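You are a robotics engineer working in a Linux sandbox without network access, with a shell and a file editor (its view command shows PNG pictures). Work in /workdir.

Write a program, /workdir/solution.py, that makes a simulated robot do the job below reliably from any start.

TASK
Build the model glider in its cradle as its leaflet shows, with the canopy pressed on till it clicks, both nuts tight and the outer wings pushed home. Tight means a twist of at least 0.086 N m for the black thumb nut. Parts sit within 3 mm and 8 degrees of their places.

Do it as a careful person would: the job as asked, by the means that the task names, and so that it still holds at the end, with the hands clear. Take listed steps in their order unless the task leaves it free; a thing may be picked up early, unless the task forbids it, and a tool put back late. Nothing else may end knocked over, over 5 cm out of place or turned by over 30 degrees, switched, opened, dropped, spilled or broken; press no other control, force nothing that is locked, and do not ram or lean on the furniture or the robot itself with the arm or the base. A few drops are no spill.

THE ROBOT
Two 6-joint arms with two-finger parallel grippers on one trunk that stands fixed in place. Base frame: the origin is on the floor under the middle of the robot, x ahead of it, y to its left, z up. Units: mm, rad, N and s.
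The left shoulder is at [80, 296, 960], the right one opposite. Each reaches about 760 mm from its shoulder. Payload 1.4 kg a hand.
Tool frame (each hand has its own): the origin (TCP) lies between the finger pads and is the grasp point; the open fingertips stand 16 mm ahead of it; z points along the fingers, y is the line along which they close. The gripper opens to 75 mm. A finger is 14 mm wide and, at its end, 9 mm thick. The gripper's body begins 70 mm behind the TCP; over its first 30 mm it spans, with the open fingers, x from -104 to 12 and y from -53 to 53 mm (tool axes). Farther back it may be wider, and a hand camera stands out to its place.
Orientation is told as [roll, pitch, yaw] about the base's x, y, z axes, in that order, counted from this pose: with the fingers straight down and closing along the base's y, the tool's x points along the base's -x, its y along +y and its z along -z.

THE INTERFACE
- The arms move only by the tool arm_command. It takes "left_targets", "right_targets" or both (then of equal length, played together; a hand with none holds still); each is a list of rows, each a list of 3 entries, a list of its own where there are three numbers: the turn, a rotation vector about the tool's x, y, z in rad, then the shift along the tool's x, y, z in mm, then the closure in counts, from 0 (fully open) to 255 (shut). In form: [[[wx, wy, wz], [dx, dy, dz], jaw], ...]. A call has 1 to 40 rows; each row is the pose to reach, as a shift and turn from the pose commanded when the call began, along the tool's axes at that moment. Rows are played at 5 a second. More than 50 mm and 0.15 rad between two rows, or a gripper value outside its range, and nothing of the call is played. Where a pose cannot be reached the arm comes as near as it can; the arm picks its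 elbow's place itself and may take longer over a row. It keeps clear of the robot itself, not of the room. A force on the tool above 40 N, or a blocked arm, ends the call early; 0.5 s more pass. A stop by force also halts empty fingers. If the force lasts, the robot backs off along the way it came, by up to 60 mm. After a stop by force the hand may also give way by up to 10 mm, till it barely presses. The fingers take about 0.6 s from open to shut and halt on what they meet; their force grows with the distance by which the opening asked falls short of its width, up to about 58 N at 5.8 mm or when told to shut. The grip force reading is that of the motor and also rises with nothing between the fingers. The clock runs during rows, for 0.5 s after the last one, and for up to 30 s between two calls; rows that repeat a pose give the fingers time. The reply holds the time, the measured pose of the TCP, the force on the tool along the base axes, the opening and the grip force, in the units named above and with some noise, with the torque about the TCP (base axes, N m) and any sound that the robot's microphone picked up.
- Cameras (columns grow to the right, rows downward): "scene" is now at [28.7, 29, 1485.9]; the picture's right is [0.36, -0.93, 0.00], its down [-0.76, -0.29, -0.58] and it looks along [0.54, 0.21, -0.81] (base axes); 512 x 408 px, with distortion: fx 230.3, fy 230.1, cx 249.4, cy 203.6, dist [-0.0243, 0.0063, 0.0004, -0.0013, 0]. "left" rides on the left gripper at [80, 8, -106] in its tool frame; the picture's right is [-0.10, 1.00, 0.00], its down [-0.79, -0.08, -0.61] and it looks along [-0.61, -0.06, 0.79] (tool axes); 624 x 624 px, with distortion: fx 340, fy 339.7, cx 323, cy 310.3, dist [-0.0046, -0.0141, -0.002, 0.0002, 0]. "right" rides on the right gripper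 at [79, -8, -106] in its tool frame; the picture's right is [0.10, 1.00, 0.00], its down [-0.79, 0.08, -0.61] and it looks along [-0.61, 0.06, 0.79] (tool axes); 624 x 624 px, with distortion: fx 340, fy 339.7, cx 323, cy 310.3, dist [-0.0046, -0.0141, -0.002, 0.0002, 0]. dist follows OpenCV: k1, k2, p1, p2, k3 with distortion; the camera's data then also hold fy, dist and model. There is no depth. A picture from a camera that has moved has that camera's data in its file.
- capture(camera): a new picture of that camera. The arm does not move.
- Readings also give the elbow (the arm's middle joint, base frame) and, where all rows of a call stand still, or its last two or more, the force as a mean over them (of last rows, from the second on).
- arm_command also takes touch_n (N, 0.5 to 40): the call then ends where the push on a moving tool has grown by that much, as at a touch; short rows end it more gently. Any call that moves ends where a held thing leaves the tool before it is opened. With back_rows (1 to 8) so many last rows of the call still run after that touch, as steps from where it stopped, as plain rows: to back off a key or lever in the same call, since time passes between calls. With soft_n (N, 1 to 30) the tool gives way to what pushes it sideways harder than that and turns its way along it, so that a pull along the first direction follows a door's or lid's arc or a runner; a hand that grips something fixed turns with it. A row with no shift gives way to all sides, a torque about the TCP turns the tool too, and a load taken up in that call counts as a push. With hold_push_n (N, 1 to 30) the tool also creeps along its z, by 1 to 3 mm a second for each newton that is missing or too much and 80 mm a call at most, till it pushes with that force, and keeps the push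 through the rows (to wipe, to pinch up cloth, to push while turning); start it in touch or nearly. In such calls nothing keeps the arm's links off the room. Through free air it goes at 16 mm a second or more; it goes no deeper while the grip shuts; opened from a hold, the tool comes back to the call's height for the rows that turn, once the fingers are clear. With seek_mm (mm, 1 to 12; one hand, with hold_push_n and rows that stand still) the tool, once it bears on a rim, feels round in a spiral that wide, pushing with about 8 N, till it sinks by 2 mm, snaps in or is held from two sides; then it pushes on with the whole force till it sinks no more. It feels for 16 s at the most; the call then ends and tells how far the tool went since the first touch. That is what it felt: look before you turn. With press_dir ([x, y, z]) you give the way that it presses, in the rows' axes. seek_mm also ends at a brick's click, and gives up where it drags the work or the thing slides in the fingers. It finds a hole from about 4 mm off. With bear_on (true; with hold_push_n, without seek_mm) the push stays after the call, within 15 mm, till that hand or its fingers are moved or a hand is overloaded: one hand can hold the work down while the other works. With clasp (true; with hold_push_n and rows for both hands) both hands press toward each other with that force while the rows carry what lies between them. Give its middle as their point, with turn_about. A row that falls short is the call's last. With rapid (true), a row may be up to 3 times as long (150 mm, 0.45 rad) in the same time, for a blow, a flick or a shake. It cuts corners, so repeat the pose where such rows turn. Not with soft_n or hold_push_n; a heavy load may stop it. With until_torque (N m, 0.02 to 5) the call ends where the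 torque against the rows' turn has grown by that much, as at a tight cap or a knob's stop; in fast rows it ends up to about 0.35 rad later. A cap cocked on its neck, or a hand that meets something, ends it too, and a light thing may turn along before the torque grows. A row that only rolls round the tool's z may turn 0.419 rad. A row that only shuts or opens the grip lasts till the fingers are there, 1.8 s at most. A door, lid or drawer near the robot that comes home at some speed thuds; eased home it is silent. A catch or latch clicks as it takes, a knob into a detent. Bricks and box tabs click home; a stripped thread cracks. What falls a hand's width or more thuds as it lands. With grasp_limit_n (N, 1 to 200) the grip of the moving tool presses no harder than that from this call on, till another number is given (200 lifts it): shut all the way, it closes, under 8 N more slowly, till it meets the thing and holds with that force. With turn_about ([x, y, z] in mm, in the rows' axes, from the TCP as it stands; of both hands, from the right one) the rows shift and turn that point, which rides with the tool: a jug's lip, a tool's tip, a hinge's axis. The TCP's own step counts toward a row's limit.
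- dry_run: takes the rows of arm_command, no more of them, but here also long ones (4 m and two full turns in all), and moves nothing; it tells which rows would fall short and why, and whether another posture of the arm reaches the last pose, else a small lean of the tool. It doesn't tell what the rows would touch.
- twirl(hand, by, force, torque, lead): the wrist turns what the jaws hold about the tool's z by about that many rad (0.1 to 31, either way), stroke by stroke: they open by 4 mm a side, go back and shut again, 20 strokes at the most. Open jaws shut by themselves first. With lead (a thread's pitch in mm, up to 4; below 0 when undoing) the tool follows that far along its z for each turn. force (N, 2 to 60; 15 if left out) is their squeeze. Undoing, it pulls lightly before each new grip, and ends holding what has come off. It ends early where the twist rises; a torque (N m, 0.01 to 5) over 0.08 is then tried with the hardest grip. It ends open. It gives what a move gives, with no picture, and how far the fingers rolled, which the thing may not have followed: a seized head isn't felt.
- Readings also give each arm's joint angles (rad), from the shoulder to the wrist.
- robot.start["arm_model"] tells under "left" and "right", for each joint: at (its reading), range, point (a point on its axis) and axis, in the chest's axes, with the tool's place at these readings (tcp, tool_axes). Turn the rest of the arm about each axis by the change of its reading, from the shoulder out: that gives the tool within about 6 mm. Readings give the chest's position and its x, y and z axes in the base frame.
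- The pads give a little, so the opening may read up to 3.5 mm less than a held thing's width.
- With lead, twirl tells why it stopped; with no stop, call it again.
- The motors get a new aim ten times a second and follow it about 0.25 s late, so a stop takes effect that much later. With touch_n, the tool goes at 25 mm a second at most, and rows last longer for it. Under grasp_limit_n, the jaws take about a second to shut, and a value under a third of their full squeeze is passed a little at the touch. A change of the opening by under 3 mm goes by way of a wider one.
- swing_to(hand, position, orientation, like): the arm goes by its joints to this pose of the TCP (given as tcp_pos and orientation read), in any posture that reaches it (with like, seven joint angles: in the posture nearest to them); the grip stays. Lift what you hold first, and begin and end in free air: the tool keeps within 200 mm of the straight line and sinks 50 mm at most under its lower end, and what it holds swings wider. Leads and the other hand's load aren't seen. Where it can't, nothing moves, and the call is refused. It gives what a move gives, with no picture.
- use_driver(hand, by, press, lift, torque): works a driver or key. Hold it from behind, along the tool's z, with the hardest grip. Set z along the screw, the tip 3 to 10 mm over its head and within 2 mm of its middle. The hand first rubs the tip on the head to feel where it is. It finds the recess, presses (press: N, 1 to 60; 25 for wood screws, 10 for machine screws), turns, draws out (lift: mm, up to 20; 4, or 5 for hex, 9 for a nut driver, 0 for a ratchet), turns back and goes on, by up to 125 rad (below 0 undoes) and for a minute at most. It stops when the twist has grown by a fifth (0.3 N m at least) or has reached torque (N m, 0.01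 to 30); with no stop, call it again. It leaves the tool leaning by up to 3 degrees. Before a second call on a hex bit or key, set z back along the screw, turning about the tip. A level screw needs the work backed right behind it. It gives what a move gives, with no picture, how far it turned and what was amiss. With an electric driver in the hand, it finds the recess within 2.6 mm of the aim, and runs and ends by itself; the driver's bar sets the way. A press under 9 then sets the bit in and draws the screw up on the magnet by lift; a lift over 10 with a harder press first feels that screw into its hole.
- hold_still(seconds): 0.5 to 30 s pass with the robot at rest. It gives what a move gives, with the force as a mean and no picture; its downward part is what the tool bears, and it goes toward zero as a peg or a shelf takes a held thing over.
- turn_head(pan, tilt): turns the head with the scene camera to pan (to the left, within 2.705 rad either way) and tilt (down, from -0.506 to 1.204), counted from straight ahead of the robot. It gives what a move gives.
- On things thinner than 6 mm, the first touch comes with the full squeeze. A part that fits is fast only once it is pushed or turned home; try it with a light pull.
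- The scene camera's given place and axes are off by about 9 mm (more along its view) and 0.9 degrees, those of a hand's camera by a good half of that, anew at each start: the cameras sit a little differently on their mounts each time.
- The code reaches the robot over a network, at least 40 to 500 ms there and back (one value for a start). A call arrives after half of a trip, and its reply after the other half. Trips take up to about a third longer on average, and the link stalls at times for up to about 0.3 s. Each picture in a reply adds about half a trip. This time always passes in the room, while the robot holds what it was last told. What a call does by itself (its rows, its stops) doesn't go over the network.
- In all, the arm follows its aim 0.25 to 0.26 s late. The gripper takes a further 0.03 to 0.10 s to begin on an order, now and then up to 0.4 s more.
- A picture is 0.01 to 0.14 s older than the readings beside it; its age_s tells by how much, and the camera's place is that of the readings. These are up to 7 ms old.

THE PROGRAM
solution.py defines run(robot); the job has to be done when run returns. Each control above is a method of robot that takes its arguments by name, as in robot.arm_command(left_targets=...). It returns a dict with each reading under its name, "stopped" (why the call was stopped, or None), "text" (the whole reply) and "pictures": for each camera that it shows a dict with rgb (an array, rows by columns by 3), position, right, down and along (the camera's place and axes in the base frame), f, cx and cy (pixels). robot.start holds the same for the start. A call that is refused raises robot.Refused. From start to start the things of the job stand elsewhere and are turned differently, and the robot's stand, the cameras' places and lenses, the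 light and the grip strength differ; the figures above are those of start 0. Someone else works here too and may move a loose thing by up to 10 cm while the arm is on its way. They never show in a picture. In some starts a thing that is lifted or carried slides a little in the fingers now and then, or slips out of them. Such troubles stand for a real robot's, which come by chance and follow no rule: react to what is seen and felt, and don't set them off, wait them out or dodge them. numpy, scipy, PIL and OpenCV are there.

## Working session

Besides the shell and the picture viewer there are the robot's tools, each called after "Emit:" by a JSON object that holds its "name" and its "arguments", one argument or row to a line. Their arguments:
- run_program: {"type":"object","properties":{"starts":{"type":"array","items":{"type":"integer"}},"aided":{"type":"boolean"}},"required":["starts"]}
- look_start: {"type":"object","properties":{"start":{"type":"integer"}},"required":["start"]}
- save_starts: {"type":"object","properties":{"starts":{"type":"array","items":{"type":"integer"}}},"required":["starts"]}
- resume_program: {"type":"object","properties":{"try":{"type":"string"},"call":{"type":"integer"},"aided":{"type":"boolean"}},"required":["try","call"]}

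Start 0 reads:
time: 0.0
left_tcp_pos: [346.3, 236.8, 977.7]
left_orientation: [0.009, -0.002, 0.002]
left_wrist_force: [-0.2, 0.2, -0.2]
left_ft_torque: [0.0, -0.01, 0.01]
left_width: 75.1
left_grasp_force: 0.1
left_joint angles: [0.194, 0.246, 0.0, 1.557, 1.339, 1.58, 0.195]
left_elbow: [141.4, 284.2, 1217.0]
right_tcp_pos: [292.8, -412.2, 975.9]
right_orientation: [-0.01, 0.002, -0.004]
right_wrist_force: [1.0, 0.5, 0.4]
right_ft_torque: [0.01, 0.0, 0.02]
right_width: 75.2
right_grasp_force: 0.2
right_joint angles: [-0.38, 0.098, 0.0, 1.738, 1.302, 1.58, -0.377]
right_elbow: [102.0, -315.4, 1223.2]
chest position: [0.1, 0.1, 959.8]
chest axes: [[1.0, 0.0004, 0.0], [-0.0004, 1.0, 0.0], [0.0, 0.0, 1.0]]
head pan, tilt: [0.37, 0.949]
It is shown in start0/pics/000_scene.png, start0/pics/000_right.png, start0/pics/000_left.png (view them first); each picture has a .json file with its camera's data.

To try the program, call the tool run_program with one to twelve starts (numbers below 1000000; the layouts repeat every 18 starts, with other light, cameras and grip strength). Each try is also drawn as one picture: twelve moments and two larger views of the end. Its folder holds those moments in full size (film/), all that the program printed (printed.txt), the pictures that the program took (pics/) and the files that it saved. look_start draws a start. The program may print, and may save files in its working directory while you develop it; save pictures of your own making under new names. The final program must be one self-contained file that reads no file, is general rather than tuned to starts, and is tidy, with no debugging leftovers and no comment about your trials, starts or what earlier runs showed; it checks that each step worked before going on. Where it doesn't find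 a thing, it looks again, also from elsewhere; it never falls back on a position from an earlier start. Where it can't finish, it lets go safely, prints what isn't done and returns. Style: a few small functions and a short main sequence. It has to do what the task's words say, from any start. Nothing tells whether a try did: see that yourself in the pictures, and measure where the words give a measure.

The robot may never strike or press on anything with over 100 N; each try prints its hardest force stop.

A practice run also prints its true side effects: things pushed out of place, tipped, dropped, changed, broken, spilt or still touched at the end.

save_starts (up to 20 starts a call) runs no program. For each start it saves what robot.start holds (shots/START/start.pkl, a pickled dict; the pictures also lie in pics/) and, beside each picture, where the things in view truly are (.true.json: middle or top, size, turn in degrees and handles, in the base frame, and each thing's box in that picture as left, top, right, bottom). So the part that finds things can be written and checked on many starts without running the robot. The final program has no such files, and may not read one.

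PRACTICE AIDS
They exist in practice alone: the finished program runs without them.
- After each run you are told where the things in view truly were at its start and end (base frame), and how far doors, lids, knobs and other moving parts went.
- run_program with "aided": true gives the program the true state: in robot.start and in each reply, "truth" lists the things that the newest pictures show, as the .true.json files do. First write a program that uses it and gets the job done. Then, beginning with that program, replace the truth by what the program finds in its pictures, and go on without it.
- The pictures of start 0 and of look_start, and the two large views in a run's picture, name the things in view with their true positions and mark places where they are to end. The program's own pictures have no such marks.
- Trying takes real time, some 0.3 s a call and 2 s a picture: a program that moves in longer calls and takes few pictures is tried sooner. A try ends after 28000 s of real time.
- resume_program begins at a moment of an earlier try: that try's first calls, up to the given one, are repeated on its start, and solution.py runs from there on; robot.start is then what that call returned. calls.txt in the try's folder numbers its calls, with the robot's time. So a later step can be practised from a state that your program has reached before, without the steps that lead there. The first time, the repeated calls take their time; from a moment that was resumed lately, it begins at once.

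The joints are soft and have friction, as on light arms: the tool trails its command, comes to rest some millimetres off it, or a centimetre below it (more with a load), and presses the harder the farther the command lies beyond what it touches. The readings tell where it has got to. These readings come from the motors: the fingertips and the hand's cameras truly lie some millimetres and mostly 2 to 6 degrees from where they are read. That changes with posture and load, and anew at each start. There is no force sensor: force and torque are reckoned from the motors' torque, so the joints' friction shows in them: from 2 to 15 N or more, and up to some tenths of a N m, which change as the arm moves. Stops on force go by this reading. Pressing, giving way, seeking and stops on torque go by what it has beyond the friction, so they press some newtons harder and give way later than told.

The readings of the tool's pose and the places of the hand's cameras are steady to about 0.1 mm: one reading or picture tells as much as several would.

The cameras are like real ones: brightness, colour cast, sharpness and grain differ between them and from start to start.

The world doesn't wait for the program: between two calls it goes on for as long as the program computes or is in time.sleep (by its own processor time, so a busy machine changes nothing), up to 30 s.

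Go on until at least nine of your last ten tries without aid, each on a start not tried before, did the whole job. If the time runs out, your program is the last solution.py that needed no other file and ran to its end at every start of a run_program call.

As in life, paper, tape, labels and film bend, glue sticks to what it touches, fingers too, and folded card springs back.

```bash
cd /workdir; ls -laR . | head -50; cat start0/pics/*.json; nproc; free -g; python3 -c "import cv2, scipy, numpy; print(cv2.__version__, scipy.__version__, numpy.__version__)"
```

```text
.:
total 16
drwxr-xr-x  4 agent agent 4096 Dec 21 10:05 .
drwxr-xr-x 22 root  root  4096 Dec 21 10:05 ..
drwxr-xr-x  2 agent agent 4096 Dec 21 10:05 pics
drwxr-xr-x  3 agent agent 4096 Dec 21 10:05 start0

./pics:
total 8
drwxr-xr-x 2 agent agent 4096 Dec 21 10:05 .
drwxr-xr-x 4 agent agent 4096 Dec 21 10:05 ..

./start0:
total 12
drwxr-xr-x 3 agent agent 4096 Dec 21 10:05 .
drwxr-xr-x 4 agent agent 4096 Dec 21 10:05 ..
drwxr-xr-x 2 agent agent 4096 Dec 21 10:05 pics

./start0/pics:
total 1280
drwxr-xr-x 2 agent agent   4096 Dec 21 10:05 .
drwxr-xr-x 3 agent agent   4096 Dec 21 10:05 ..
-rw-r--r-- 1 agent agent    274 Jan  1  1970 000_left.json
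-rw-r--r-- 1 agent agent 487801 Jan  1  1970 000_left.png
-rw-r--r-- 1 agent agent    275 Jan  1  1970 000_right.json
-rw-r--r-- 1 agent agent 484276 Jan  1  1970 000_right.png
-rw-r--r-- 1 agent agent    272 Jan  1  1970 000_scene.json
-rw-r--r-- 1 agent agent 310424 Jan  1  1970 000_scene.png
{"position": [266.6, 242.9, 1084.4], "right": [0.0958, 0.9953, 0.0099], "down": [0.787, -0.0818, 0.6115], "along": [0.6094, -0.0508, -0.7912], "f": 340.0, "cx": 323.0, "cy": 310.3, "fy": 339.7, "dist": [-0.0046, -0.0141, -0.002, 0.0002, 0], "model": "radial", "age_s": 0.02}{"position": [213.7, -419.6, 1082.3], "right": [-0.0942, 0.9955, -0.0084], "down": [0.7885, 0.0797, 0.61], "along": [0.6079, 0.0508, -0.7924], "f": 340.0, "cx": 323.0, "cy": 310.3, "fy": 339.7, "dist": [-0.0046, -0.0141, -0.002, 0.0002, 0], "model": "radial", "age_s": 0.041}{"position": [28.7, 29.0, 1485.9], "right": [0.3623, -0.9321, 0.0], "down": [-0.7579, -0.2946, -0.582], "along": [0.5425, 0.2108, -0.8132], "f": 230.3, "cx": 249.4, "cy": 203.6, "fy": 230.1, "dist": [-0.0243, 0.0063, 0.0004, -0.0013, 0], "model": "radial", "age_s": 0.018}2
               total        used        free      shared  buff/cache   available
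Mem:               3           0           3           0           0           3
Swap:              0           0           0
4.12.0 1.16.1 2.3.5
```

View /workdir/start0/pics/000_scene.png

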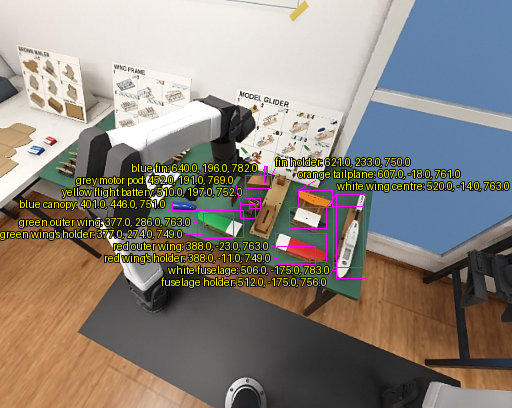

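View /workdir/start0/pics/000_right.png

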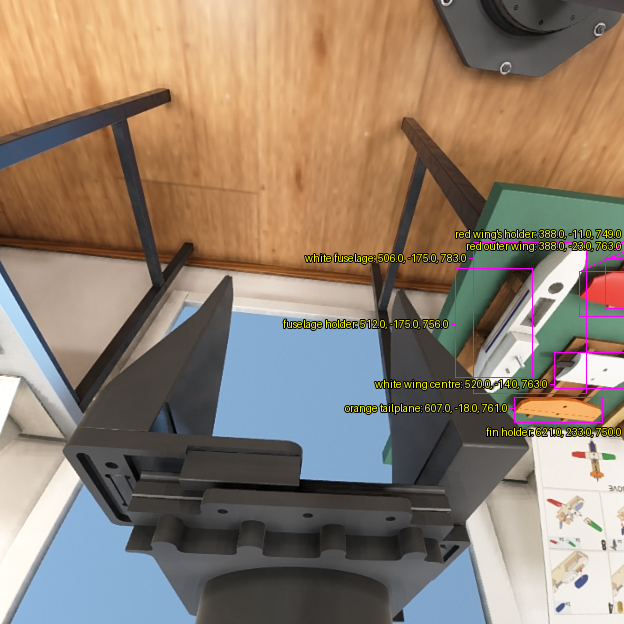

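View /workdir/start0/pics/000_left.png

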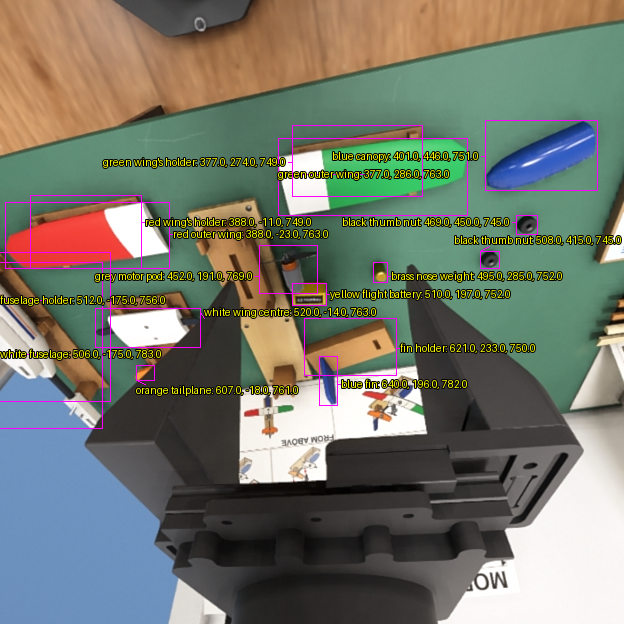

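Emit:
{"name": "save_starts", "arguments": {
  "starts": [0,1,2,3,4,5,6,7,8,9,10,11,12,13,14,15,16,17]
}}

```text
shots/0: start.pkl, pics/000_scene.true.json, pics/000_right.true.json, pics/000_left.true.json
shots/1: start.pkl, pics/000_scene.true.json, pics/000_right.true.json, pics/000_left.true.json
shots/2: start.pkl, pics/000_scene.true.json, pics/000_right.true.json, pics/000_left.true.json
shots/3: start.pkl, pics/000_scene.true.json, pics/000_right.true.json, pics/000_left.true.json
shots/4: start.pkl, pics/000_scene.true.json, pics/000_right.true.json, pics/000_left.true.json
shots/5: start.pkl, pics/000_scene.true.json, pics/000_right.true.json, pics/000_left.true.json
shots/6: start.pkl, pics/000_scene.true.json, pics/000_right.true.json, pics/000_left.true.json
shots/7: start.pkl, pics/000_scene.true.json, pics/000_right.true.json, pics/000_left.true.json
shots/8: start.pkl, pics/000_scene.true.json, pics/000_right.true.json, pics/000_left.true.json
shots/9: start.pkl, pics/000_scene.true.json, pics/000_right.true.json, pics/000_left.true.json
shots/10: start.pkl, pics/000_scene.true.json, pics/000_right.true.json, pics/000_left.true.json
shots/11: start.pkl, pics/000_scene.true.json, pics/000_right.true.json, pics/000_left.true.json
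shots/12: start.pkl, pics/000_scene.true.json, pics/000_right.true.json, pics/000_left.true.json
shots/13: start.pkl, pics/000_scene.true.json, pics/000_right.true.json, pics/000_left.true.json
shots/14: start.pkl, pics/000_scene.true.json, pics/000_right.true.json, pics/000_left.true.json
shots/15: start.pkl, pics/000_scene.true.json, pics/000_right.true.json, pics/000_left.true.json
shots/16: start.pkl, pics/000_scene.true.json, pics/000_right.true.json, pics/000_left.true.json
shots/17: start.pkl, pics/000_scene.true.json, pics/000_right.true.json, pics/000_left.true.json
```

Emit:
{"name": "look_start", "arguments": {
  "start": 1
}}

```text
time: 0.0
left_tcp_pos: [297.3, 149.9, 1017.8]
left_orientation: [-0.007, 0.001, -0.002]
left_wrist_force: [0.6, -0.5, 0.2]
left_ft_torque: [-0.02, 0.02, -0.01]
left_width: 75.1
left_grasp_force: 0.0
left_joint angles: [0.487, 0.188, 0.0, 1.47, 1.484, 1.564, 0.483]
left_elbow: [121.4, 267.9, 1218.1]
right_tcp_pos: [311.0, -122.4, 1000.1]
right_orientation: [0.0, -0.003, 0.005]
right_wrist_force: [-1.0, -0.6, -0.5]
right_ft_torque: [-0.01, 0.02, 0.01]
right_width: 75.1
right_grasp_force: 0.0
right_joint angles: [0.545, 0.279, 0.0, 1.426, 1.435, 1.573, 0.539]
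right_elbow: [137.2, -253.5, 1214.2]
chest position: [0.1, 0.1, 960.0]
chest axes: [[1.0, 0.0004, 0.0], [-0.0004, 1.0, 0.0], [0.0, 0.0, 1.0]]
head pan, tilt: [0.066, 1.016]
pictures: runs/002_start1/pics/000_scene.png, runs/002_start1/pics/000_right.png, runs/002_start1/pics/000_left.png
```

```bash
cd /workdir; ls -R shots/0 runs; python3 -c "
import pickle,json
d=pickle.load(open('shots/0/start.pkl','rb'))
for k,v in d.items():
    if k=='pictures':
        for c,p in v.items():
            print(c,{kk:(vv.shape if hasattr(vv,'shape') and vv.ndim>1 else vv) for kk,vv in p.items()})
    else: print(k,':',v)
"; for c in scene left right; do echo; echo $c; cat shots/0/pics/000_$c.true.json; done
```

```text
runs:
002_start1

runs/002_start1:
pics

runs/002_start1/pics:
000_left.json
000_left.png
000_right.json
000_right.png
000_scene.json
000_scene.png

shots/0:
pics
start.pkl

shots/0/pics:
000_left.json
000_left.png
000_left.true.json
000_right.json
000_right.png
000_right.true.json
000_scene.json
000_scene.png
000_scene.true.json
stopped : None
text : time: 0.0
left_tcp_pos: [346.3, 236.8, 977.7]
left_orientation: [0.009, -0.002, 0.002]
left_wrist_force: [-0.2, 0.2, -0.2]
left_ft_torque: [0.0, -0.01, 0.01]
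left_width: 75.1
left_grasp_force: 0.1
left_joint angles: [0.194, 0.246, 0.0, 1.557, 1.339, 1.58, 0.195]
left_elbow: [141.4, 284.2, 1217.0]
right_tcp_pos: [292.8, -412.2, 975.9]
right_orientation: [-0.01, 0.002, -0.004]
right_wrist_force: [1.0, 0.5, 0.4]
right_ft_torque: [0.01, 0.0, 0.02]
right_width: 75.2
right_grasp_force: 0.2
right_joint angles: [-0.38, 0.098, 0.0, 1.738, 1.302, 1.58, -0.377]
right_elbow: [102.0, -315.4, 1223.2]
chest position: [0.1, 0.1, 959.8]
chest axes: [[1.0, 0.0004, 0.0], [-0.0004, 1.0, 0.0], [0.0, 0.0, 1.0]]
head pan, tilt: [0.37, 0.949]
time : 0.0
left_tcp_pos : [346.3, 236.8, 977.7]
left_orientation : [0.009, -0.002, 0.002]
left_wrist_force : [-0.2, 0.2, -0.2]
left_ft_torque : [0.0, -0.01, 0.01]
left_width : 75.1
left_grasp_force : 0.1
left_joint angles : [0.194, 0.246, 0.0, 1.557, 1.339, 1.58, 0.195]
left_elbow : [141.4, 284.2, 1217.0]
right_tcp_pos : [292.8, -412.2, 975.9]
right_orientation : [-0.01, 0.002, -0.004]
right_wrist_force : [1.0, 0.5, 0.4]
right_ft_torque : [0.01, 0.0, 0.02]
right_width : 75.2
right_grasp_force : 0.2
right_joint angles : [-0.38, 0.098, 0.0, 1.738, 1.302, 1.58, -0.377]
right_elbow : [102.0, -315.4, 1223.2]
chest position : [0.1, 0.1, 959.8]
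chest axes : [[1.0, 0.0004, 0.0], [-0.0004, 1.0, 0.0], [0.0, 0.0, 1.0]]
head pan, tilt : [0.37, 0.949]
scene {'position': array([  28.7,   29. , 1485.9]), 'right': array([ 0.3623, -0.9321,  0.    ]), 'down': array([-0.7579, -0.2946, -0.582 ]), 'along': array([ 0.5425,  0.2108, -0.8132]), 'f': 230.3, 'cx': 249.4, 'cy': 203.6, 'fy': 230.1, 'dist': array([-0.0243,  0.0063,  0.0004, -0.0013,  0.    ]), 'model': 'radial', 'age_s': 0.018, 'rgb': (408, 512, 3)}
right {'position': array([ 213.7, -419.6, 1082.3]), 'right': array([-0.0942,  0.9955, -0.0084]), 'down': array([0.7885, 0.0797, 0.61  ]), 'along': array([ 0.6079,  0.0508, -0.7924]), 'f': 340.0, 'cx': 323.0, 'cy': 310.3, 'fy': 339.7, 'dist': array([-0.0046, -0.0141, -0.002 ,  0.0002,  0.    ]), 'model': 'radial', 'age_s': 0.041, 'rgb': (624, 624, 3)}
left {'position': array([ 266.6,  242.9, 1084.4]), 'right': array([0.0958, 0.9953, 0.0099]), 'down': array([ 0.787 , -0.0818,  0.6115]), 'along': array([ 0.6094, -0.0508, -0.7912]), 'f': 340.0, 'cx': 323.0, 'cy': 310.3, 'fy': 339.7, 'dist': array([-0.0046, -0.0141, -0.002 ,  0.0002,  0.    ]), 'model': 'radial', 'age_s': 0.02, 'rgb': (624, 624, 3)}
arm_model : {'left': {'at': [0.19321, 0.24574, 0.0, 1.55736, 1.33902, 1.57987, 0.19495], 'range': [[-2.58309, 3.01942], [-1.53589, 2.05949], [0.0, 0.0], [0.03491, 3.05433], [-1.53589, 1.53589], [0.03491, 3.10669], [-2.05949, 2.05949]], 'point': [[60.0, 300.0, -40.9], [79.6, 296.1, 0.0], [79.6, 296.1, 0.0], [142.6, 283.8, 256.1], [390.2, 235.4, 258.1], [428.9, 227.8, 184.1], [390.2, 235.7, 148.8]], 'axis': [[0.0, 0.0, -1.0], [0.192, 0.9814, 0.0], [0.0, 0.0, 0.0], [0.192, 0.9814, 0.0], [0.192, 0.9814, 0.0], [0.9814, -0.192, -0.0005], [-0.0012, -0.0091, 1.0]], 'slides': [False, False, False, False, False, False, False], 'tcp': [346.4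, 236.8, 17.7], 'tool_axes': [[-1.0, -0.0018, -0.0013], [-0.0018, 1.0, 0.0091], [0.0012, 0.0091, -1.0]]}, 'right': {'at': [-0.38066, 0.09861, 0.0, 1.73887, 1.30167, 1.58022, -0.37717], 'range': [[-2.58309, 3.01942], [-1.53589, 2.05949], [0.0, 0.0], [0.03491, 3.05433], [-1.53589, 1.53589], [0.03491, 3.10669], [-2.05949, 2.05949]], 'point': [[60.0, -300.0, -40.9], [78.6, -307.4, 0.0], [78.6, -307.4, 0.0], [102.7, -317.1, 262.7], [336.8, -410.7, 256.0], [373.6, -425.5, 182.1], [336.9, -411.2, 146.7]], 'axis': [[0.0, 0.0, 1.0], [0.3716, 0.9284, 0.0], [0.0, 0.0, 0.0], [0.3716, 0.9284, 0.0], [0.3716, 0.9284, 0.0], [-0.9284, 0.3716, -0.0025], [-0.0012, -0.0097, -1.0]], 'slides': [False, False, False, False, False, False, False], 'tcp': [292.8, -412.3, 15.8], 'tool_axes': [[-1.0, 0.0035, 0.0011], [0.0035, 0.9999, -0.0097], [-0.0012, -0.0097, -1.0]]}}

scene
{"time_s": 0.0, "things": [{"name": "white fuselage", "centre": [506.0, -175.0, 783.0], "size": [36.0, 349.0, 73.0], "yaw": -95.0, "tilt": 0, "foot_top_z": [747.0, 820.0], "box": [336, 194, 365, 278]}, {"name": "brass nose weight", "centre": [495.0, 285.0, 752.0], "size": [14.0, 14.0, 24.0], "yaw": -49.0, "tilt": 0, "foot_top_z": [740.0, 764.0]}, {"name": "yellow flight battery", "centre": [510.0, 197.0, 752.0], "size": [18.0, 40.0, 24.0], "yaw": 170.0, "tilt": 0, "foot_top_z": [740.0, 764.0], "box": [249, 198, 260, 208]}, {"name": "white wing centre", "centre": [520.0, -14.0, 763.0], "size": [141.0, 56.0, 10.0], "yaw": -93.0, "tilt": 0, "foot_top_z": [758.0, 768.0], "box": [289, 207, 326, 228]}, {"name": "orange tailplane", "centre": [607.0, -18.0, 761.0], "size": [132.0, 42.0, 6.0], "yaw": -93.0, "tilt": 0, "foot_top_z": [758.0, 764.0], "box": [298, 190, 332, 207]}, {"name": "grey motor pod", "centre": [452.0, 191.0, 769.0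], "size": [60.0, 51.0, 58.0], "yaw": 91.0, "tilt": 0, "foot_top_z": [740.0, 798.0], "box": [240, 204, 255, 218]}, {"name": "blue fin", "centre": [640.0, 196.0, 782.0], "size": [6.0, 42.0, 67.0], "yaw": -75.0, "tilt": 0, "foot_top_z": [749.0, 816.0], "box": [264, 166, 267, 182]}, {"name": "red outer wing", "centre": [388.0, -23.0, 763.0], "size": [170.0, 56.0, 10.0], "yaw": -91.0, "tilt": 0, "foot_top_z": [758.0, 768.0], "box": [275, 233, 326, 261]}, {"name": "green outer wing", "centre": [377.0, 286.0, 763.0], "size": [170.0, 56.0, 10.0], "yaw": -92.0, "tilt": 0, "foot_top_z": [758.0, 768.0], "box": [197, 210, 243, 237]}, {"name": "blue canopy", "centre": [401.0, 446.0, 751.0], "size": [34.0, 92.0, 22.0], "yaw": 16.0, "tilt": 0, "foot_top_z": [740.0, 762.0], "box": [172, 201, 197, 210]}, {"name": "black thumb nut", "centre": [469.0, 450.0, 745.0], "size": [18.0, 17.0, 11.0], "yaw": 14.0, "tilt": 0, "foot_top_z": [740.0, 751.0]}, {"name": "black thumb nut", "centre": [508.0, 415.0, 745.0], "size": [18.0, 17.0, 11.0], "yaw": -89.0, "tilt": 0, "foot_top_z": [740.0, 751.0]}, {"name": "green wing's holder", "centre": [377.0, 274.0, 749.0], "size": [120.0, 60.0, 18.0], "yaw": -92.0, "tilt": 0, "foot_top_z": [740.0, 758.0], "box": [203, 213, 233, 238]}, {"name": "red wing's holder", "centre": [388.0, -11.0, 749.0], "size": [120.0, 60.0, 18.0], "yaw": -91.0, "tilt": 0, "foot_top_z": [740.0, 758.0], "box": [277, 246, 315, 264]}, {"name": "fin holder", "centre": [621.0, 233.0, 750.0], "size": [120.0, 50.0, 20.0], "yaw": -75.0, "tilt": 0, "foot_top_z": [740.0, 760.0], "box": [245, 175, 271, 188]}, {"name": "fuselage holder", "centre": [512.0, -175.0, 756.0], "size": [52.0, 250.0, 32.0], "yaw": -95.0, "tilt": 0, "foot_top_z": [740.0, 772.0], "box": [333, 206, 363, 267]}]}
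left
{"time_s": 0.0, "things": [{"name": "white fuselage", "centre": [506.0, -175.0, 783.0], "size": [36.0, 349.0, 73.0], "yaw": -95.0, "tilt": 0, "foot_top_z": [747.0, 820.0], "box": [-18, 262, 102, 428]}, {"name": "brass nose weight", "centre": [495.0, 285.0, 752.0], "size": [14.0, 14.0, 24.0], "yaw": -49.0, "tilt": 0, "foot_top_z": [740.0, 764.0], "box": [373, 262, 387, 282]}, {"name": "yellow flight battery", "centre": [510.0, 197.0, 752.0], "size": [18.0, 40.0, 24.0], "yaw": 170.0, "tilt": 0, "foot_top_z": [740.0, 764.0], "box": [292, 283, 326, 305]}, {"name": "white wing centre", "centre": [520.0, -14.0, 763.0], "size": [141.0, 56.0, 10.0], "yaw": -93.0, "tilt": 0, "foot_top_z": [758.0, 768.0], "box": [95, 308, 200, 347]}, {"name": "orange tailplane", "centre": [607.0, -18.0, 761.0], "size": [132.0, 42.0, 6.0], "yaw": -93.0, "tilt": 0, "foot_top_z": [758.0, 764.0], "box": [136, 365, 154, 380]}, {"name": "grey motor pod", "centre": [452.0, 191.0, 769.0], "size": [60.0, 51.0, 58.0], "yaw": 91.0, "tilt": 0, "foot_top_z": [740.0, 798.0], "box": [259, 245, 317, 293]}, {"name": "blue fin", "centre": [640.0, 196.0, 782.0], "size": [6.0, 42.0, 67.0], "yaw": -75.0, "tilt": 0, "foot_top_z": [749.0, 816.0], "box": [319, 356, 337, 405]}, {"name": "red outer wing", "centre": [388.0, -23.0, 763.0], "size": [170.0, 56.0, 10.0], "yaw": -91.0, "tilt": 0, "foot_top_z": [758.0, 768.0], "box": [5, 202, 169, 268]}, {"name": "green outer wing", "centre": [377.0, 286.0, 763.0], "size": [170.0, 56.0, 10.0], "yaw": -92.0, "tilt": 0, "foot_top_z": [758.0, 768.0], "box": [278, 138, 467, 215]}, {"name": "blue canopy", "centre": [401.0, 446.0, 751.0], "size": [34.0, 92.0, 22.0], "yaw": 16.0, "tilt": 0, "foot_top_z": [740.0, 762.0], "box": [485, 120, 597, 190]}, {"name": "black thumb nut", "centre":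 [469.0, 450.0, 745.0], "size": [18.0, 17.0, 11.0], "yaw": 14.0, "tilt": 0, "foot_top_z": [740.0, 751.0], "box": [516, 215, 537, 234]}, {"name": "black thumb nut", "centre": [508.0, 415.0, 745.0], "size": [18.0, 17.0, 11.0], "yaw": -89.0, "tilt": 0, "foot_top_z": [740.0, 751.0], "box": [480, 251, 499, 268]}, {"name": "green wing's holder", "centre": [377.0, 274.0, 749.0], "size": [120.0, 60.0, 18.0], "yaw": -92.0, "tilt": 0, "foot_top_z": [740.0, 758.0], "box": [292, 125, 422, 196]}, {"name": "red wing's holder", "centre": [388.0, -11.0, 749.0], "size": [120.0, 60.0, 18.0], "yaw": -91.0, "tilt": 0, "foot_top_z": [740.0, 758.0], "box": [30, 195, 141, 268]}, {"name": "fin holder", "centre": [621.0, 233.0, 750.0], "size": [120.0, 50.0, 20.0], "yaw": -75.0, "tilt": 0, "foot_top_z": [740.0, 760.0], "box": [304, 318, 396, 375]}, {"name": "fuselage holder", "centre": [512.0, -175.0, 756.0], "size": [52.0, 250.0, 32.0], "yaw": -95.0, "tilt": 0, "foot_top_z": [740.0, 772.0], "box": [-18, 252, 110, 401]}]}
right
{"time_s": 0.0, "things": [{"name": "white fuselage", "centre": [506.0, -175.0, 783.0], "size": [36.0, 349.0, 73.0], "yaw": -95.0, "tilt": 0, "foot_top_z": [747.0, 820.0], "box": [473, 242, 586, 393]}, {"name": "brass nose weight", "centre": [495.0, 285.0, 752.0], "size": [14.0, 14.0, 24.0], "yaw": -49.0, "tilt": 0, "foot_top_z": [740.0, 764.0]}, {"name": "yellow flight battery", "centre": [510.0, 197.0, 752.0], "size": [18.0, 40.0, 24.0], "yaw": 170.0, "tilt": 0, "foot_top_z": [740.0, 764.0]}, {"name": "white wing centre", "centre": [520.0, -14.0, 763.0], "size": [141.0, 56.0, 10.0], "yaw": -93.0, "tilt": 0, "foot_top_z": [758.0, 768.0], "box": [554, 352, 651, 388]}, {"name": "orange tailplane", "centre": [607.0, -18.0, 761.0], "size": [132.0, 42.0, 6.0], "yaw": -93.0, "tilt":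 0, "foot_top_z": [758.0, 764.0], "box": [514, 397, 602, 422]}, {"name": "grey motor pod", "centre": [452.0, 191.0, 769.0], "size": [60.0, 51.0, 58.0], "yaw": 91.0, "tilt": 0, "foot_top_z": [740.0, 798.0]}, {"name": "blue fin", "centre": [640.0, 196.0, 782.0], "size": [6.0, 42.0, 67.0], "yaw": -75.0, "tilt": 0, "foot_top_z": [749.0, 816.0]}, {"name": "red outer wing", "centre": [388.0, -23.0, 763.0], "size": [170.0, 56.0, 10.0], "yaw": -91.0, "tilt": 0, "foot_top_z": [758.0, 768.0], "box": [579, 271, 665, 316]}, {"name": "green outer wing", "centre": [377.0, 286.0, 763.0], "size": [170.0, 56.0, 10.0], "yaw": -92.0, "tilt": 0, "foot_top_z": [758.0, 768.0]}, {"name": "blue canopy", "centre": [401.0, 446.0, 751.0], "size": [34.0, 92.0, 22.0], "yaw": 16.0, "tilt": 0, "foot_top_z": [740.0, 762.0]}, {"name": "black thumb nut", "centre": [469.0, 450.0, 745.0], "size": [18.0, 17.0, 11.0], "yaw": 14.0, "tilt": 0, "foot_top_z": [740.0, 751.0]}, {"name": "black thumb nut", "centre": [508.0, 415.0, 745.0], "size": [18.0, 17.0, 11.0], "yaw": -89.0, "tilt": 0, "foot_top_z": [740.0, 751.0]}, {"name": "green wing's holder", "centre": [377.0, 274.0, 749.0], "size": [120.0, 60.0, 18.0], "yaw": -92.0, "tilt": 0, "foot_top_z": [740.0, 758.0]}, {"name": "red wing's holder", "centre": [388.0, -11.0, 749.0], "size": [120.0, 60.0, 18.0], "yaw": -91.0, "tilt": 0, "foot_top_z": [740.0, 758.0], "box": [605, 258, 665, 308]}, {"name": "fin holder", "centre": [621.0, 233.0, 750.0], "size": [120.0, 50.0, 20.0], "yaw": -75.0, "tilt": 0, "foot_top_z": [740.0, 760.0], "box": [646, 411, 663, 435]}, {"name": "fuselage holder", "centre": [512.0, -175.0, 756.0], "size": [52.0, 250.0, 32.0], "yaw": -95.0, "tilt": 0, "foot_top_z": [740.0, 772.0], "box": [455, 268, 532, 377]}]}
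```

View /workdir/runs/002_start1/pics/000_scene.png

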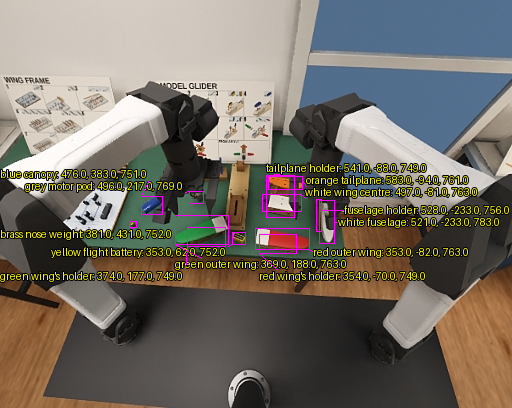

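View /workdir/runs/002_start1/pics/000_left.png

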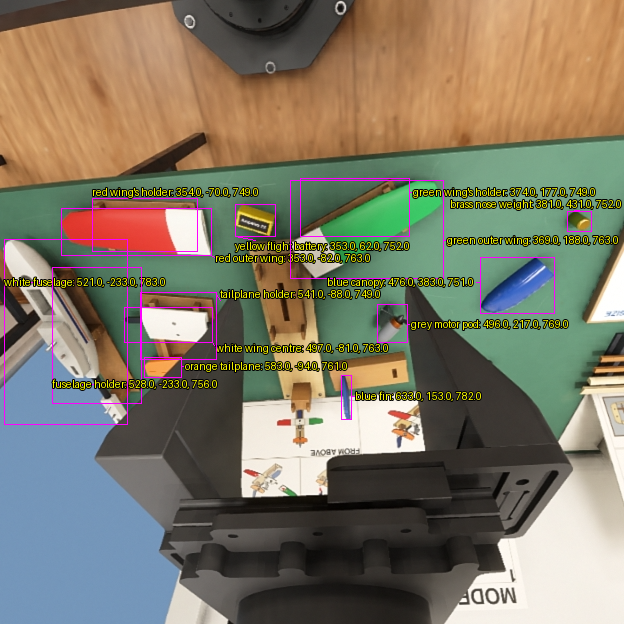

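View /workdir/runs/002_start1/pics/000_right.png

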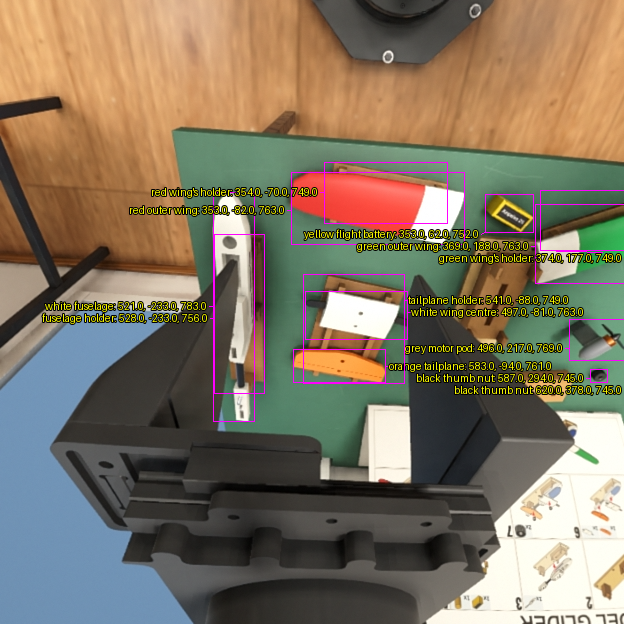

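```bash
cd /workdir; python3 -c "
import pickle,json,collections
T=collections.defaultdict(dict)
for s in range(18):
    d=pickle.load(open(f'shots/{s}/start.pkl','rb'))
    print(s,d['left_tcp_pos'],d['right_tcp_pos'],d['head pan, tilt'],d['chest position'], d['pictures']['scene']['f'], d['pictures']['left']['f'],d['pictures']['left']['rgb'].shape,d['pictures']['scene']['rgb'].shape)
    for c in ['scene','left','right']:
        k=0
        for t in json.load(open(f'shots/{s}/pics/000_{c}.true.json'))['things']:
            n=t['name']
            if n=='black thumb nut': n+=str(k);k+=1
            T[n][s]=t
for n in T:
    print(n, set(tuple(t['size']) for t in T[n].values()), set(tuple(t['foot_top_z']) for t in T[n].values()), set(k for t in T[n].values() for k in t))
    print('   ', ' '.join(f\"{s}:({t['centre'][0]:.0f},{t['centre'][1]:.0f},{t['yaw']:.0f})\" for s,t in sorted(T[n].items())))
"
python3 -c "
from PIL import Image
im=Image.new('RGB',(512*3,408*3))
for i in range(9):
    im.paste(Image.open(f'/workdir/shots/{i}/pics/000_scene.png'),((i%3)*512,(i//3)*408))
im.save('/tmp/m1.png')
im=Image.new('RGB',(512*3,408*3))
for i in range(9):
    im.paste(Image.open(f'/workdir/shots/{i+9}/pics/000_scene.png'),((i%3)*512,(i//3)*408))
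im.save('/tmp/m2.png')
"
```

```text
0 [346.3, 236.8, 977.7] [292.8, -412.2, 975.9] [0.37, 0.949] [0.1, 0.1, 959.8] 230.3 340.0 (624, 624, 3) (408, 512, 3)
1 [297.3, 149.9, 1017.8] [311.0, -122.4, 1000.1] [0.066, 1.016] [0.1, 0.1, 960.0] 242.6 340.0 (624, 624, 3) (408, 512, 3)
2 [291.6, 419.5, 975.7] [326.8, -221.0, 978.1] [-0.377, 1.045] [-0.1, -0.1, 959.9] 223.6 340.0 (624, 624, 3) (408, 512, 3)
3 [254.5, 471.8, 976.7] [309.6, -124.8, 977.6] [0.089, 1.018] [-0.0, -0.1, 959.9] 210.2 340.0 (624, 624, 3) (408, 512, 3)
4 [306.7, 131.9, 978.2] [253.1, -98.1, 1019.8] [-0.005, 1.033] [0.0, 0.0, 960.0] 223.2 340.0 (624, 624, 3) (408, 512, 3)
5 [322.1, 229.2, 977.2] [265.3, -61.4, 978.0] [0.129, 1.061] [0.1, -0.0, 960.0] 257.1 340.0 (624, 624, 3) (408, 512, 3)
6 [317.5, 233.4, 977.1] [268.0, -48.7, 978.1] [0.297, 1.033] [-0.0, -0.0, 960.0] 237.7 340.0 (624, 624, 3) (408, 512, 3)
7 [251.9, 476.5, 976.7] [306.0, -131.8, 977.7] [0.012, 1.189] [-0.0, 0.0, 959.8] 230.1 340.0 (624, 624, 3) (408, 512, 3)
8 [248.7, 477.9, 976.5] [273.0, -446.0, 976.7] [0.171, 0.911] [-0.1, 0.1, 960.0] 232.0 340.0 (624, 624, 3) (408, 512, 3)
9 [266.8, 453.4, 998.5] [291.9, -161.8, 978.2] [0.01, 1.079] [-0.0, -0.0, 959.9] 274.5 340.0 (624, 624, 3) (408, 512, 3)
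10 [304.6, 249.7, 1029.3] [268.0, -49.9, 978.2] [0.382, 1.028] [-0.1, -0.2, 960.0] 247.2 340.0 (624, 624, 3) (408, 512, 3)
11 [318.4, 100.9, 979.0] [295.5, -149.4, 1000.3] [-0.049, 1.054] [0.0, -0.1, 959.9] 263.1 340.0 (624, 624, 3) (408, 512, 3)
12 [281.8, 438.6, 977.0] [336.9, -204.7, 978.0] [-0.035, 1.021] [0.1, -0.0, 959.8] 226.8 340.0 (624, 624, 3) (408, 512, 3)
13 [310.8, 121.7, 978.2] [293.0, -160.1, 978.5] [-0.061, 1.054] [-0.1, 0.1, 959.9] 263.9 340.0 (624, 624, 3) (408, 512, 3)
14 [294.8, 406.8, 975.8] [316.8, -235.0, 978.1] [-0.311, 1.047] [0.0, -0.0, 960.0] 243.8 340.0 (624, 624, 3) (408, 512, 3)
15 [273.5, 446.1, 1008.2] [337.8, -202.2, 977.6] [0.117, 1.155] [0.0, 0.0, 960.1] 274.7 340.0 (624, 624, 3) (408, 512, 3)
16 [319.0, 95.0, 978.6] [322.1, -227.6, 1002.4] [-0.059, 1.094] [-0.2, 0.1, 960.0] 250.3 340.0 (624, 624, 3) (408, 512, 3)
17 [288.7, 427.8, 976.5] [262.6, -206.4, 1033.8] [-0.236, 0.934] [0.1, 0.0, 960.2] 252.3 340.0 (624, 624, 3) (408, 512, 3)
white fuselage {(36.0, 349.0, 73.0)} {(747.0, 820.0)} {'name', 'size', 'box', 'yaw', 'foot_top_z', 'centre', 'tilt'}
    0:(506,-175,-95) 1:(521,-233,-92) 2:(477,-384,-86) 3:(564,-285,-85) 4:(439,-266,-92) 5:(490,-227,-96) 6:(582,-177,-91) 7:(530,-273,-88) 8:(602,-283,-88) 9:(433,-316,-90) 10:(563,-136,-90) 11:(454,-323,-88) 12:(622,-354,-88) 13:(421,-330,-91) 14:(434,-367,-85) 15:(488,-317,-96) 16:(512,-334,-84) 17:(499,-374,-91)
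brass nose weight {(14.0, 14.0, 24.0)} {(740.0, 764.0)} {'name', 'size', 'box', 'yaw', 'foot_top_z', 'centre', 'tilt'}
    0:(495,285,-49) 1:(381,431,-156) 2:(514,49,-68) 3:(570,287,-75) 4:(564,231,-52) 5:(348,143,5) 6:(281,402,-111) 7:(467,200,-144) 8:(516,86,-114) 9:(403,164,33) 10:(350,182,-104) 11:(265,281,110) 12:(522,228,11) 13:(527,124,-156) 14:(412,-18,35) 15:(357,287,175) 16:(377,37,100) 17:(359,180,57)
yellow flight battery {(18.0, 40.0, 24.0)} {(740.0, 764.0)} {'name', 'size', 'box', 'yaw', 'foot_top_z', 'centre', 'tilt'}
    0:(510,197,170) 1:(353,62,-23) 2:(487,6,106) 3:(556,383,107) 4:(383,397,66) 5:(425,400,14) 6:(413,336,61) 7:(565,270,-83) 8:(338,65,100) 9:(501,342,93) 10:(490,267,39) 11:(394,262,-137) 12:(358,183,-174) 13:(394,190,180) 14:(278,230,5) 15:(229,343,153) 16:(427,347,86) 17:(565,170,151)
white wing centre {(141.0, 56.0, 10.0)} {(758.0, 768.0)} {'name', 'size', 'box', 'yaw', 'foot_top_z', 'centre', 'tilt'}
    0:(520,-14,-93) 1:(497,-81,-99) 2:(484,-225,-87) 3:(519,-110,-117) 4:(451,-117,-99) 5:(454,-93,-56) 6:(472,-1,-111) 7:(488,-71,-86) 8:(480,-95,-76) 9:(468,-125,-123) 10:(433,0,-73) 11:(453,-125,-115) 12:(492,-166,-102) 13:(481,-203,-59) 14:(380,-193,-105) 15:(424,-180,-87) 16:(403,-159,-125) 17:(481,-203,-79)
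orange tailplane {(132.0, 42.0, 6.0)} {(758.0, 764.0)} {'name', 'size', 'box', 'yaw', 'foot_top_z', 'centre', 'tilt'}
    0:(607,-18,-93) 1:(583,-94,-99) 2:(571,-220,-87) 3:(597,-149,-117) 4:(537,-130,-99) 5:(527,-45,-56) 6:(553,-33,-111) 7:(575,-64,-86) 8:(564,-73,-76) 9:(541,-173,-123) 10:(516,25,-73) 11:(532,-162,-115) 12:(577,-184,-102) 13:(556,-159,-59) 14:(464,-216,-105) 15:(511,-175,-87) 16:(475,-209,-125) 17:(566,-187,-79)
grey motor pod {(60.0, 51.0, 58.0)} {(740.0, 798.0)} {'name', 'size', 'box', 'yaw', 'foot_top_z', 'centre', 'tilt'}
    0:(452,191,91) 1:(496,217,54) 2:(635,181,-80) 3:(463,328,-110) 4:(440,160,23) 5:(481,202,-57) 6:(397,186,86) 7:(363,54,100) 8:(638,360,-106) 9:(471,113,-136) 10:(434,190,109) 11:(426,87,-52) 12:(523,96,123) 13:(442,31,-84) 14:(410,271,176) 15:(389,119,17) 16:(470,102,-38) 17:(581,255,-165)
blue fin {(6.0, 42.0, 67.0)} {(749.0, 816.0)} {'name', 'size', 'box', 'yaw', 'foot_top_z', 'centre', 'tilt'}
    0:(640,196,-75) 1:(633,153,-82) 2:(607,-6,-87) 3:(578,112,-60) 4:(577,93,-82) 5:(571,156,-92) 6:(502,211,-102) 7:(569,123,-64) 8:(495,177,-86) 9:(571,53,-96) 10:(559,215,-90) 11:(584,58,-80) 12:(632,28,-88) 13:(601,52,-86) 14:(496,38,-84) 15:(499,78,-90) 16:(516,39,-88) 17:(574,31,-87)
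red outer wing {(170.0, 56.0, 10.0)} {(758.0, 768.0)} {'name', 'size', 'box', 'yaw', 'foot_top_z', 'centre', 'tilt'}
    0:(388,-23,-91) 1:(353,-82,-96) 2:(366,-213,-92) 3:(396,-117,-105) 4:(345,-84,-97) 5:(301,-63,-94) 6:(314,-14,-90) 7:(383,-107,-101) 8:(377,-146,-92) 9:(329,-185,-104) 10:(318,13,-82) 11:(309,-164,-92) 12:(385,-252,-94) 13:(326,-142,-119) 14:(257,-231,-86) 15:(301,-167,-76) 16:(257,-145,-90) 17:(381,-239,-91)
green outer wing {(170.0, 56.0, 10.0)} {(758.0, 768.0)} {'name', 'size', 'box', 'yaw', 'foot_top_z', 'centre', 'tilt'}
    0:(377,286,-92) 1:(369,188,-64) 2:(382,115,-83) 3:(385,185,-113) 4:(327,223,-101) 5:(376,262,-87) 6:(306,240,-84) 7:(397,214,-97) 8:(367,182,-79) 9:(330,137,-90) 10:(358,332,-123) 11:(332,129,-88) 12:(404,50,-93) 13:(320,160,-94) 14:(263,89,-81) 15:(287,113,-101) 16:(283,198,-91) 17:(370,69,-90)
blue canopy {(34.0, 92.0, 22.0)} {(740.0, 762.0)} {'name', 'size', 'box', 'yaw', 'foot_top_z', 'centre', 'tilt'}
    0:(401,446,16) 1:(476,383,47) 2:(501,163,-80) 3:(384,375,171) 4:(568,313,32) 5:(557,455,113) 6:(600,487,67) 7:(492,361,-93) 8:(421,355,-53) 9:(381,315,13) 10:(597,490,101) 11:(466,193,-107) 12:(440,225,16) 13:(301,312,-171) 14:(359,57,-16) 15:(465,264,118) 16:(388,134,-2) 17:(459,164,-28)
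black thumb nut0 {(18.0, 17.0, 11.0)} {(740.0, 751.0)} {'name', 'size', 'box', 'yaw', 'foot_top_z', 'centre', 'tilt'}
    0:(469,450,14) 1:(620,378,-77) 2:(507,241,150) 3:(670,345,-67) 4:(346,343,130) 5:(589,389,4) 6:(359,454,9) 7:(644,223,-58) 8:(566,371,-111) 9:(399,224,129) 10:(515,428,10) 11:(449,276,-68) 12:(531,170,13) 13:(522,286,-92) 14:(357,161,-165) 15:(381,235,129) 16:(451,170,-115) 17:(496,259,156)
black thumb nut1 {(18.0, 17.0, 11.0)} {(740.0, 751.0)} {'name', 'size', 'box', 'yaw', 'foot_top_z', 'centre', 'tilt'}
    0:(508,415,-89) 1:(587,294,-72) 2:(574,133,-84) 3:(618,270,-47) 4:(472,-16,15) 5:(513,348,-96) 6:(473,400,-61) 7:(654,266,-106) 8:(563,138,-69) 9:(439,210,-55) 10:(544,365,65) 11:(499,256,-125) 12:(587,223,-62) 13:(606,216,-121) 14:(546,84,158) 15:(558,64,149) 16:(558,113,89) 17:(491,65,-117)
green wing's holder {(120.0, 60.0, 18.0)} {(740.0, 758.0)} {'name', 'size', 'box', 'yaw', 'foot_top_z', 'centre', 'tilt'}
    0:(377,274,-92) 1:(374,177,-64) 3:(380,174,-113) 4:(324,212,-101) 5:(377,250,-87) 6:(307,228,-84) 8:(370,170,-79) 10:(351,322,-123) 11:(332,117,-88) 12:(403,38,-93) 13:(319,148,-94) 16:(283,186,-91)
red wing's holder {(120.0, 60.0, 18.0)} {(740.0, 758.0)} {'name', 'size', 'box', 'yaw', 'foot_top_z', 'centre', 'tilt'}
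    0:(388,-11,-91) 1:(354,-70,-96) 2:(367,-201,-92) 3:(399,-105,-105) 4:(346,-72,-97) 5:(302,-51,-94) 6:(314,-2,-90) 7:(386,-95,-101) 8:(377,-134,-92) 9:(332,-173,-104) 10:(317,25,-82) 11:(309,-152,-92) 12:(385,-240,-94) 13:(332,-132,-119) 14:(257,-219,-86) 15:(298,-155,-76) 16:(257,-133,-90) 17:(382,-227,-91)
fin holder {(120.0, 50.0, 20.0)} {(740.0, 760.0)} {'name', 'size', 'box', 'yaw', 'foot_top_z', 'centre', 'tilt'}
    0:(621,233,-75) 4:(563,131,-82) 5:(564,197,-92) 6:(501,252,-102) 10:(550,255,-90) 11:(568,96,-80) 16:(506,79,-88)
fuselage holder {(52.0, 250.0, 32.0)} {(740.0, 772.0)} {'name', 'size', 'box', 'yaw', 'foot_top_z', 'centre', 'tilt'}
    0:(512,-175,-95) 1:(528,-233,-92) 2:(484,-384,-86) 7:(537,-272,-88) 9:(440,-316,-90) 13:(428,-330,-91) 14:(440,-367,-85) 15:(494,-318,-96)
tailplane holder {(100.0, 170.0, 18.0)} {(740.0, 758.0)} {'name', 'size', 'box', 'yaw', 'foot_top_z', 'centre', 'tilt'}
    1:(541,-88,-99) 2:(529,-222,-87) 3:(559,-130,-117) 4:(495,-124,-99) 5:(492,-68,-56) 6:(514,-17,-111) 7:(533,-67,-86) 9:(506,-150,-123) 10:(476,13,-73) 11:(494,-144,-115) 12:(536,-176,-102) 13:(520,-180,-59) 14:(423,-205,-105) 15:(469,-178,-87) 16:(440,-185,-125) 17:(525,-195,-79)
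wing jig {(374.0, 192.0, 47.0)} {(740.0, 787.0)} {'name', 'size', 'box', 'yaw', 'foot_top_z', 'centre', 'tilt'}
    2:(439,530,-90) 3:(439,630,-90) 7:(439,630,-90) 8:(439,630,-90) 9:(389,580,-90) 12:(439,530,-90) 14:(339,530,-90) 15:(339,580,-90) 17:(439,530,-90)
brass joiner tube {(100.0, 8.0, 8.0)} {(758.0, 766.0)} {'name', 'size', 'yaw', 'foot_top_z', 'centre', 'tilt'}
    8:(577,630,-90) 17:(577,530,-90)
```

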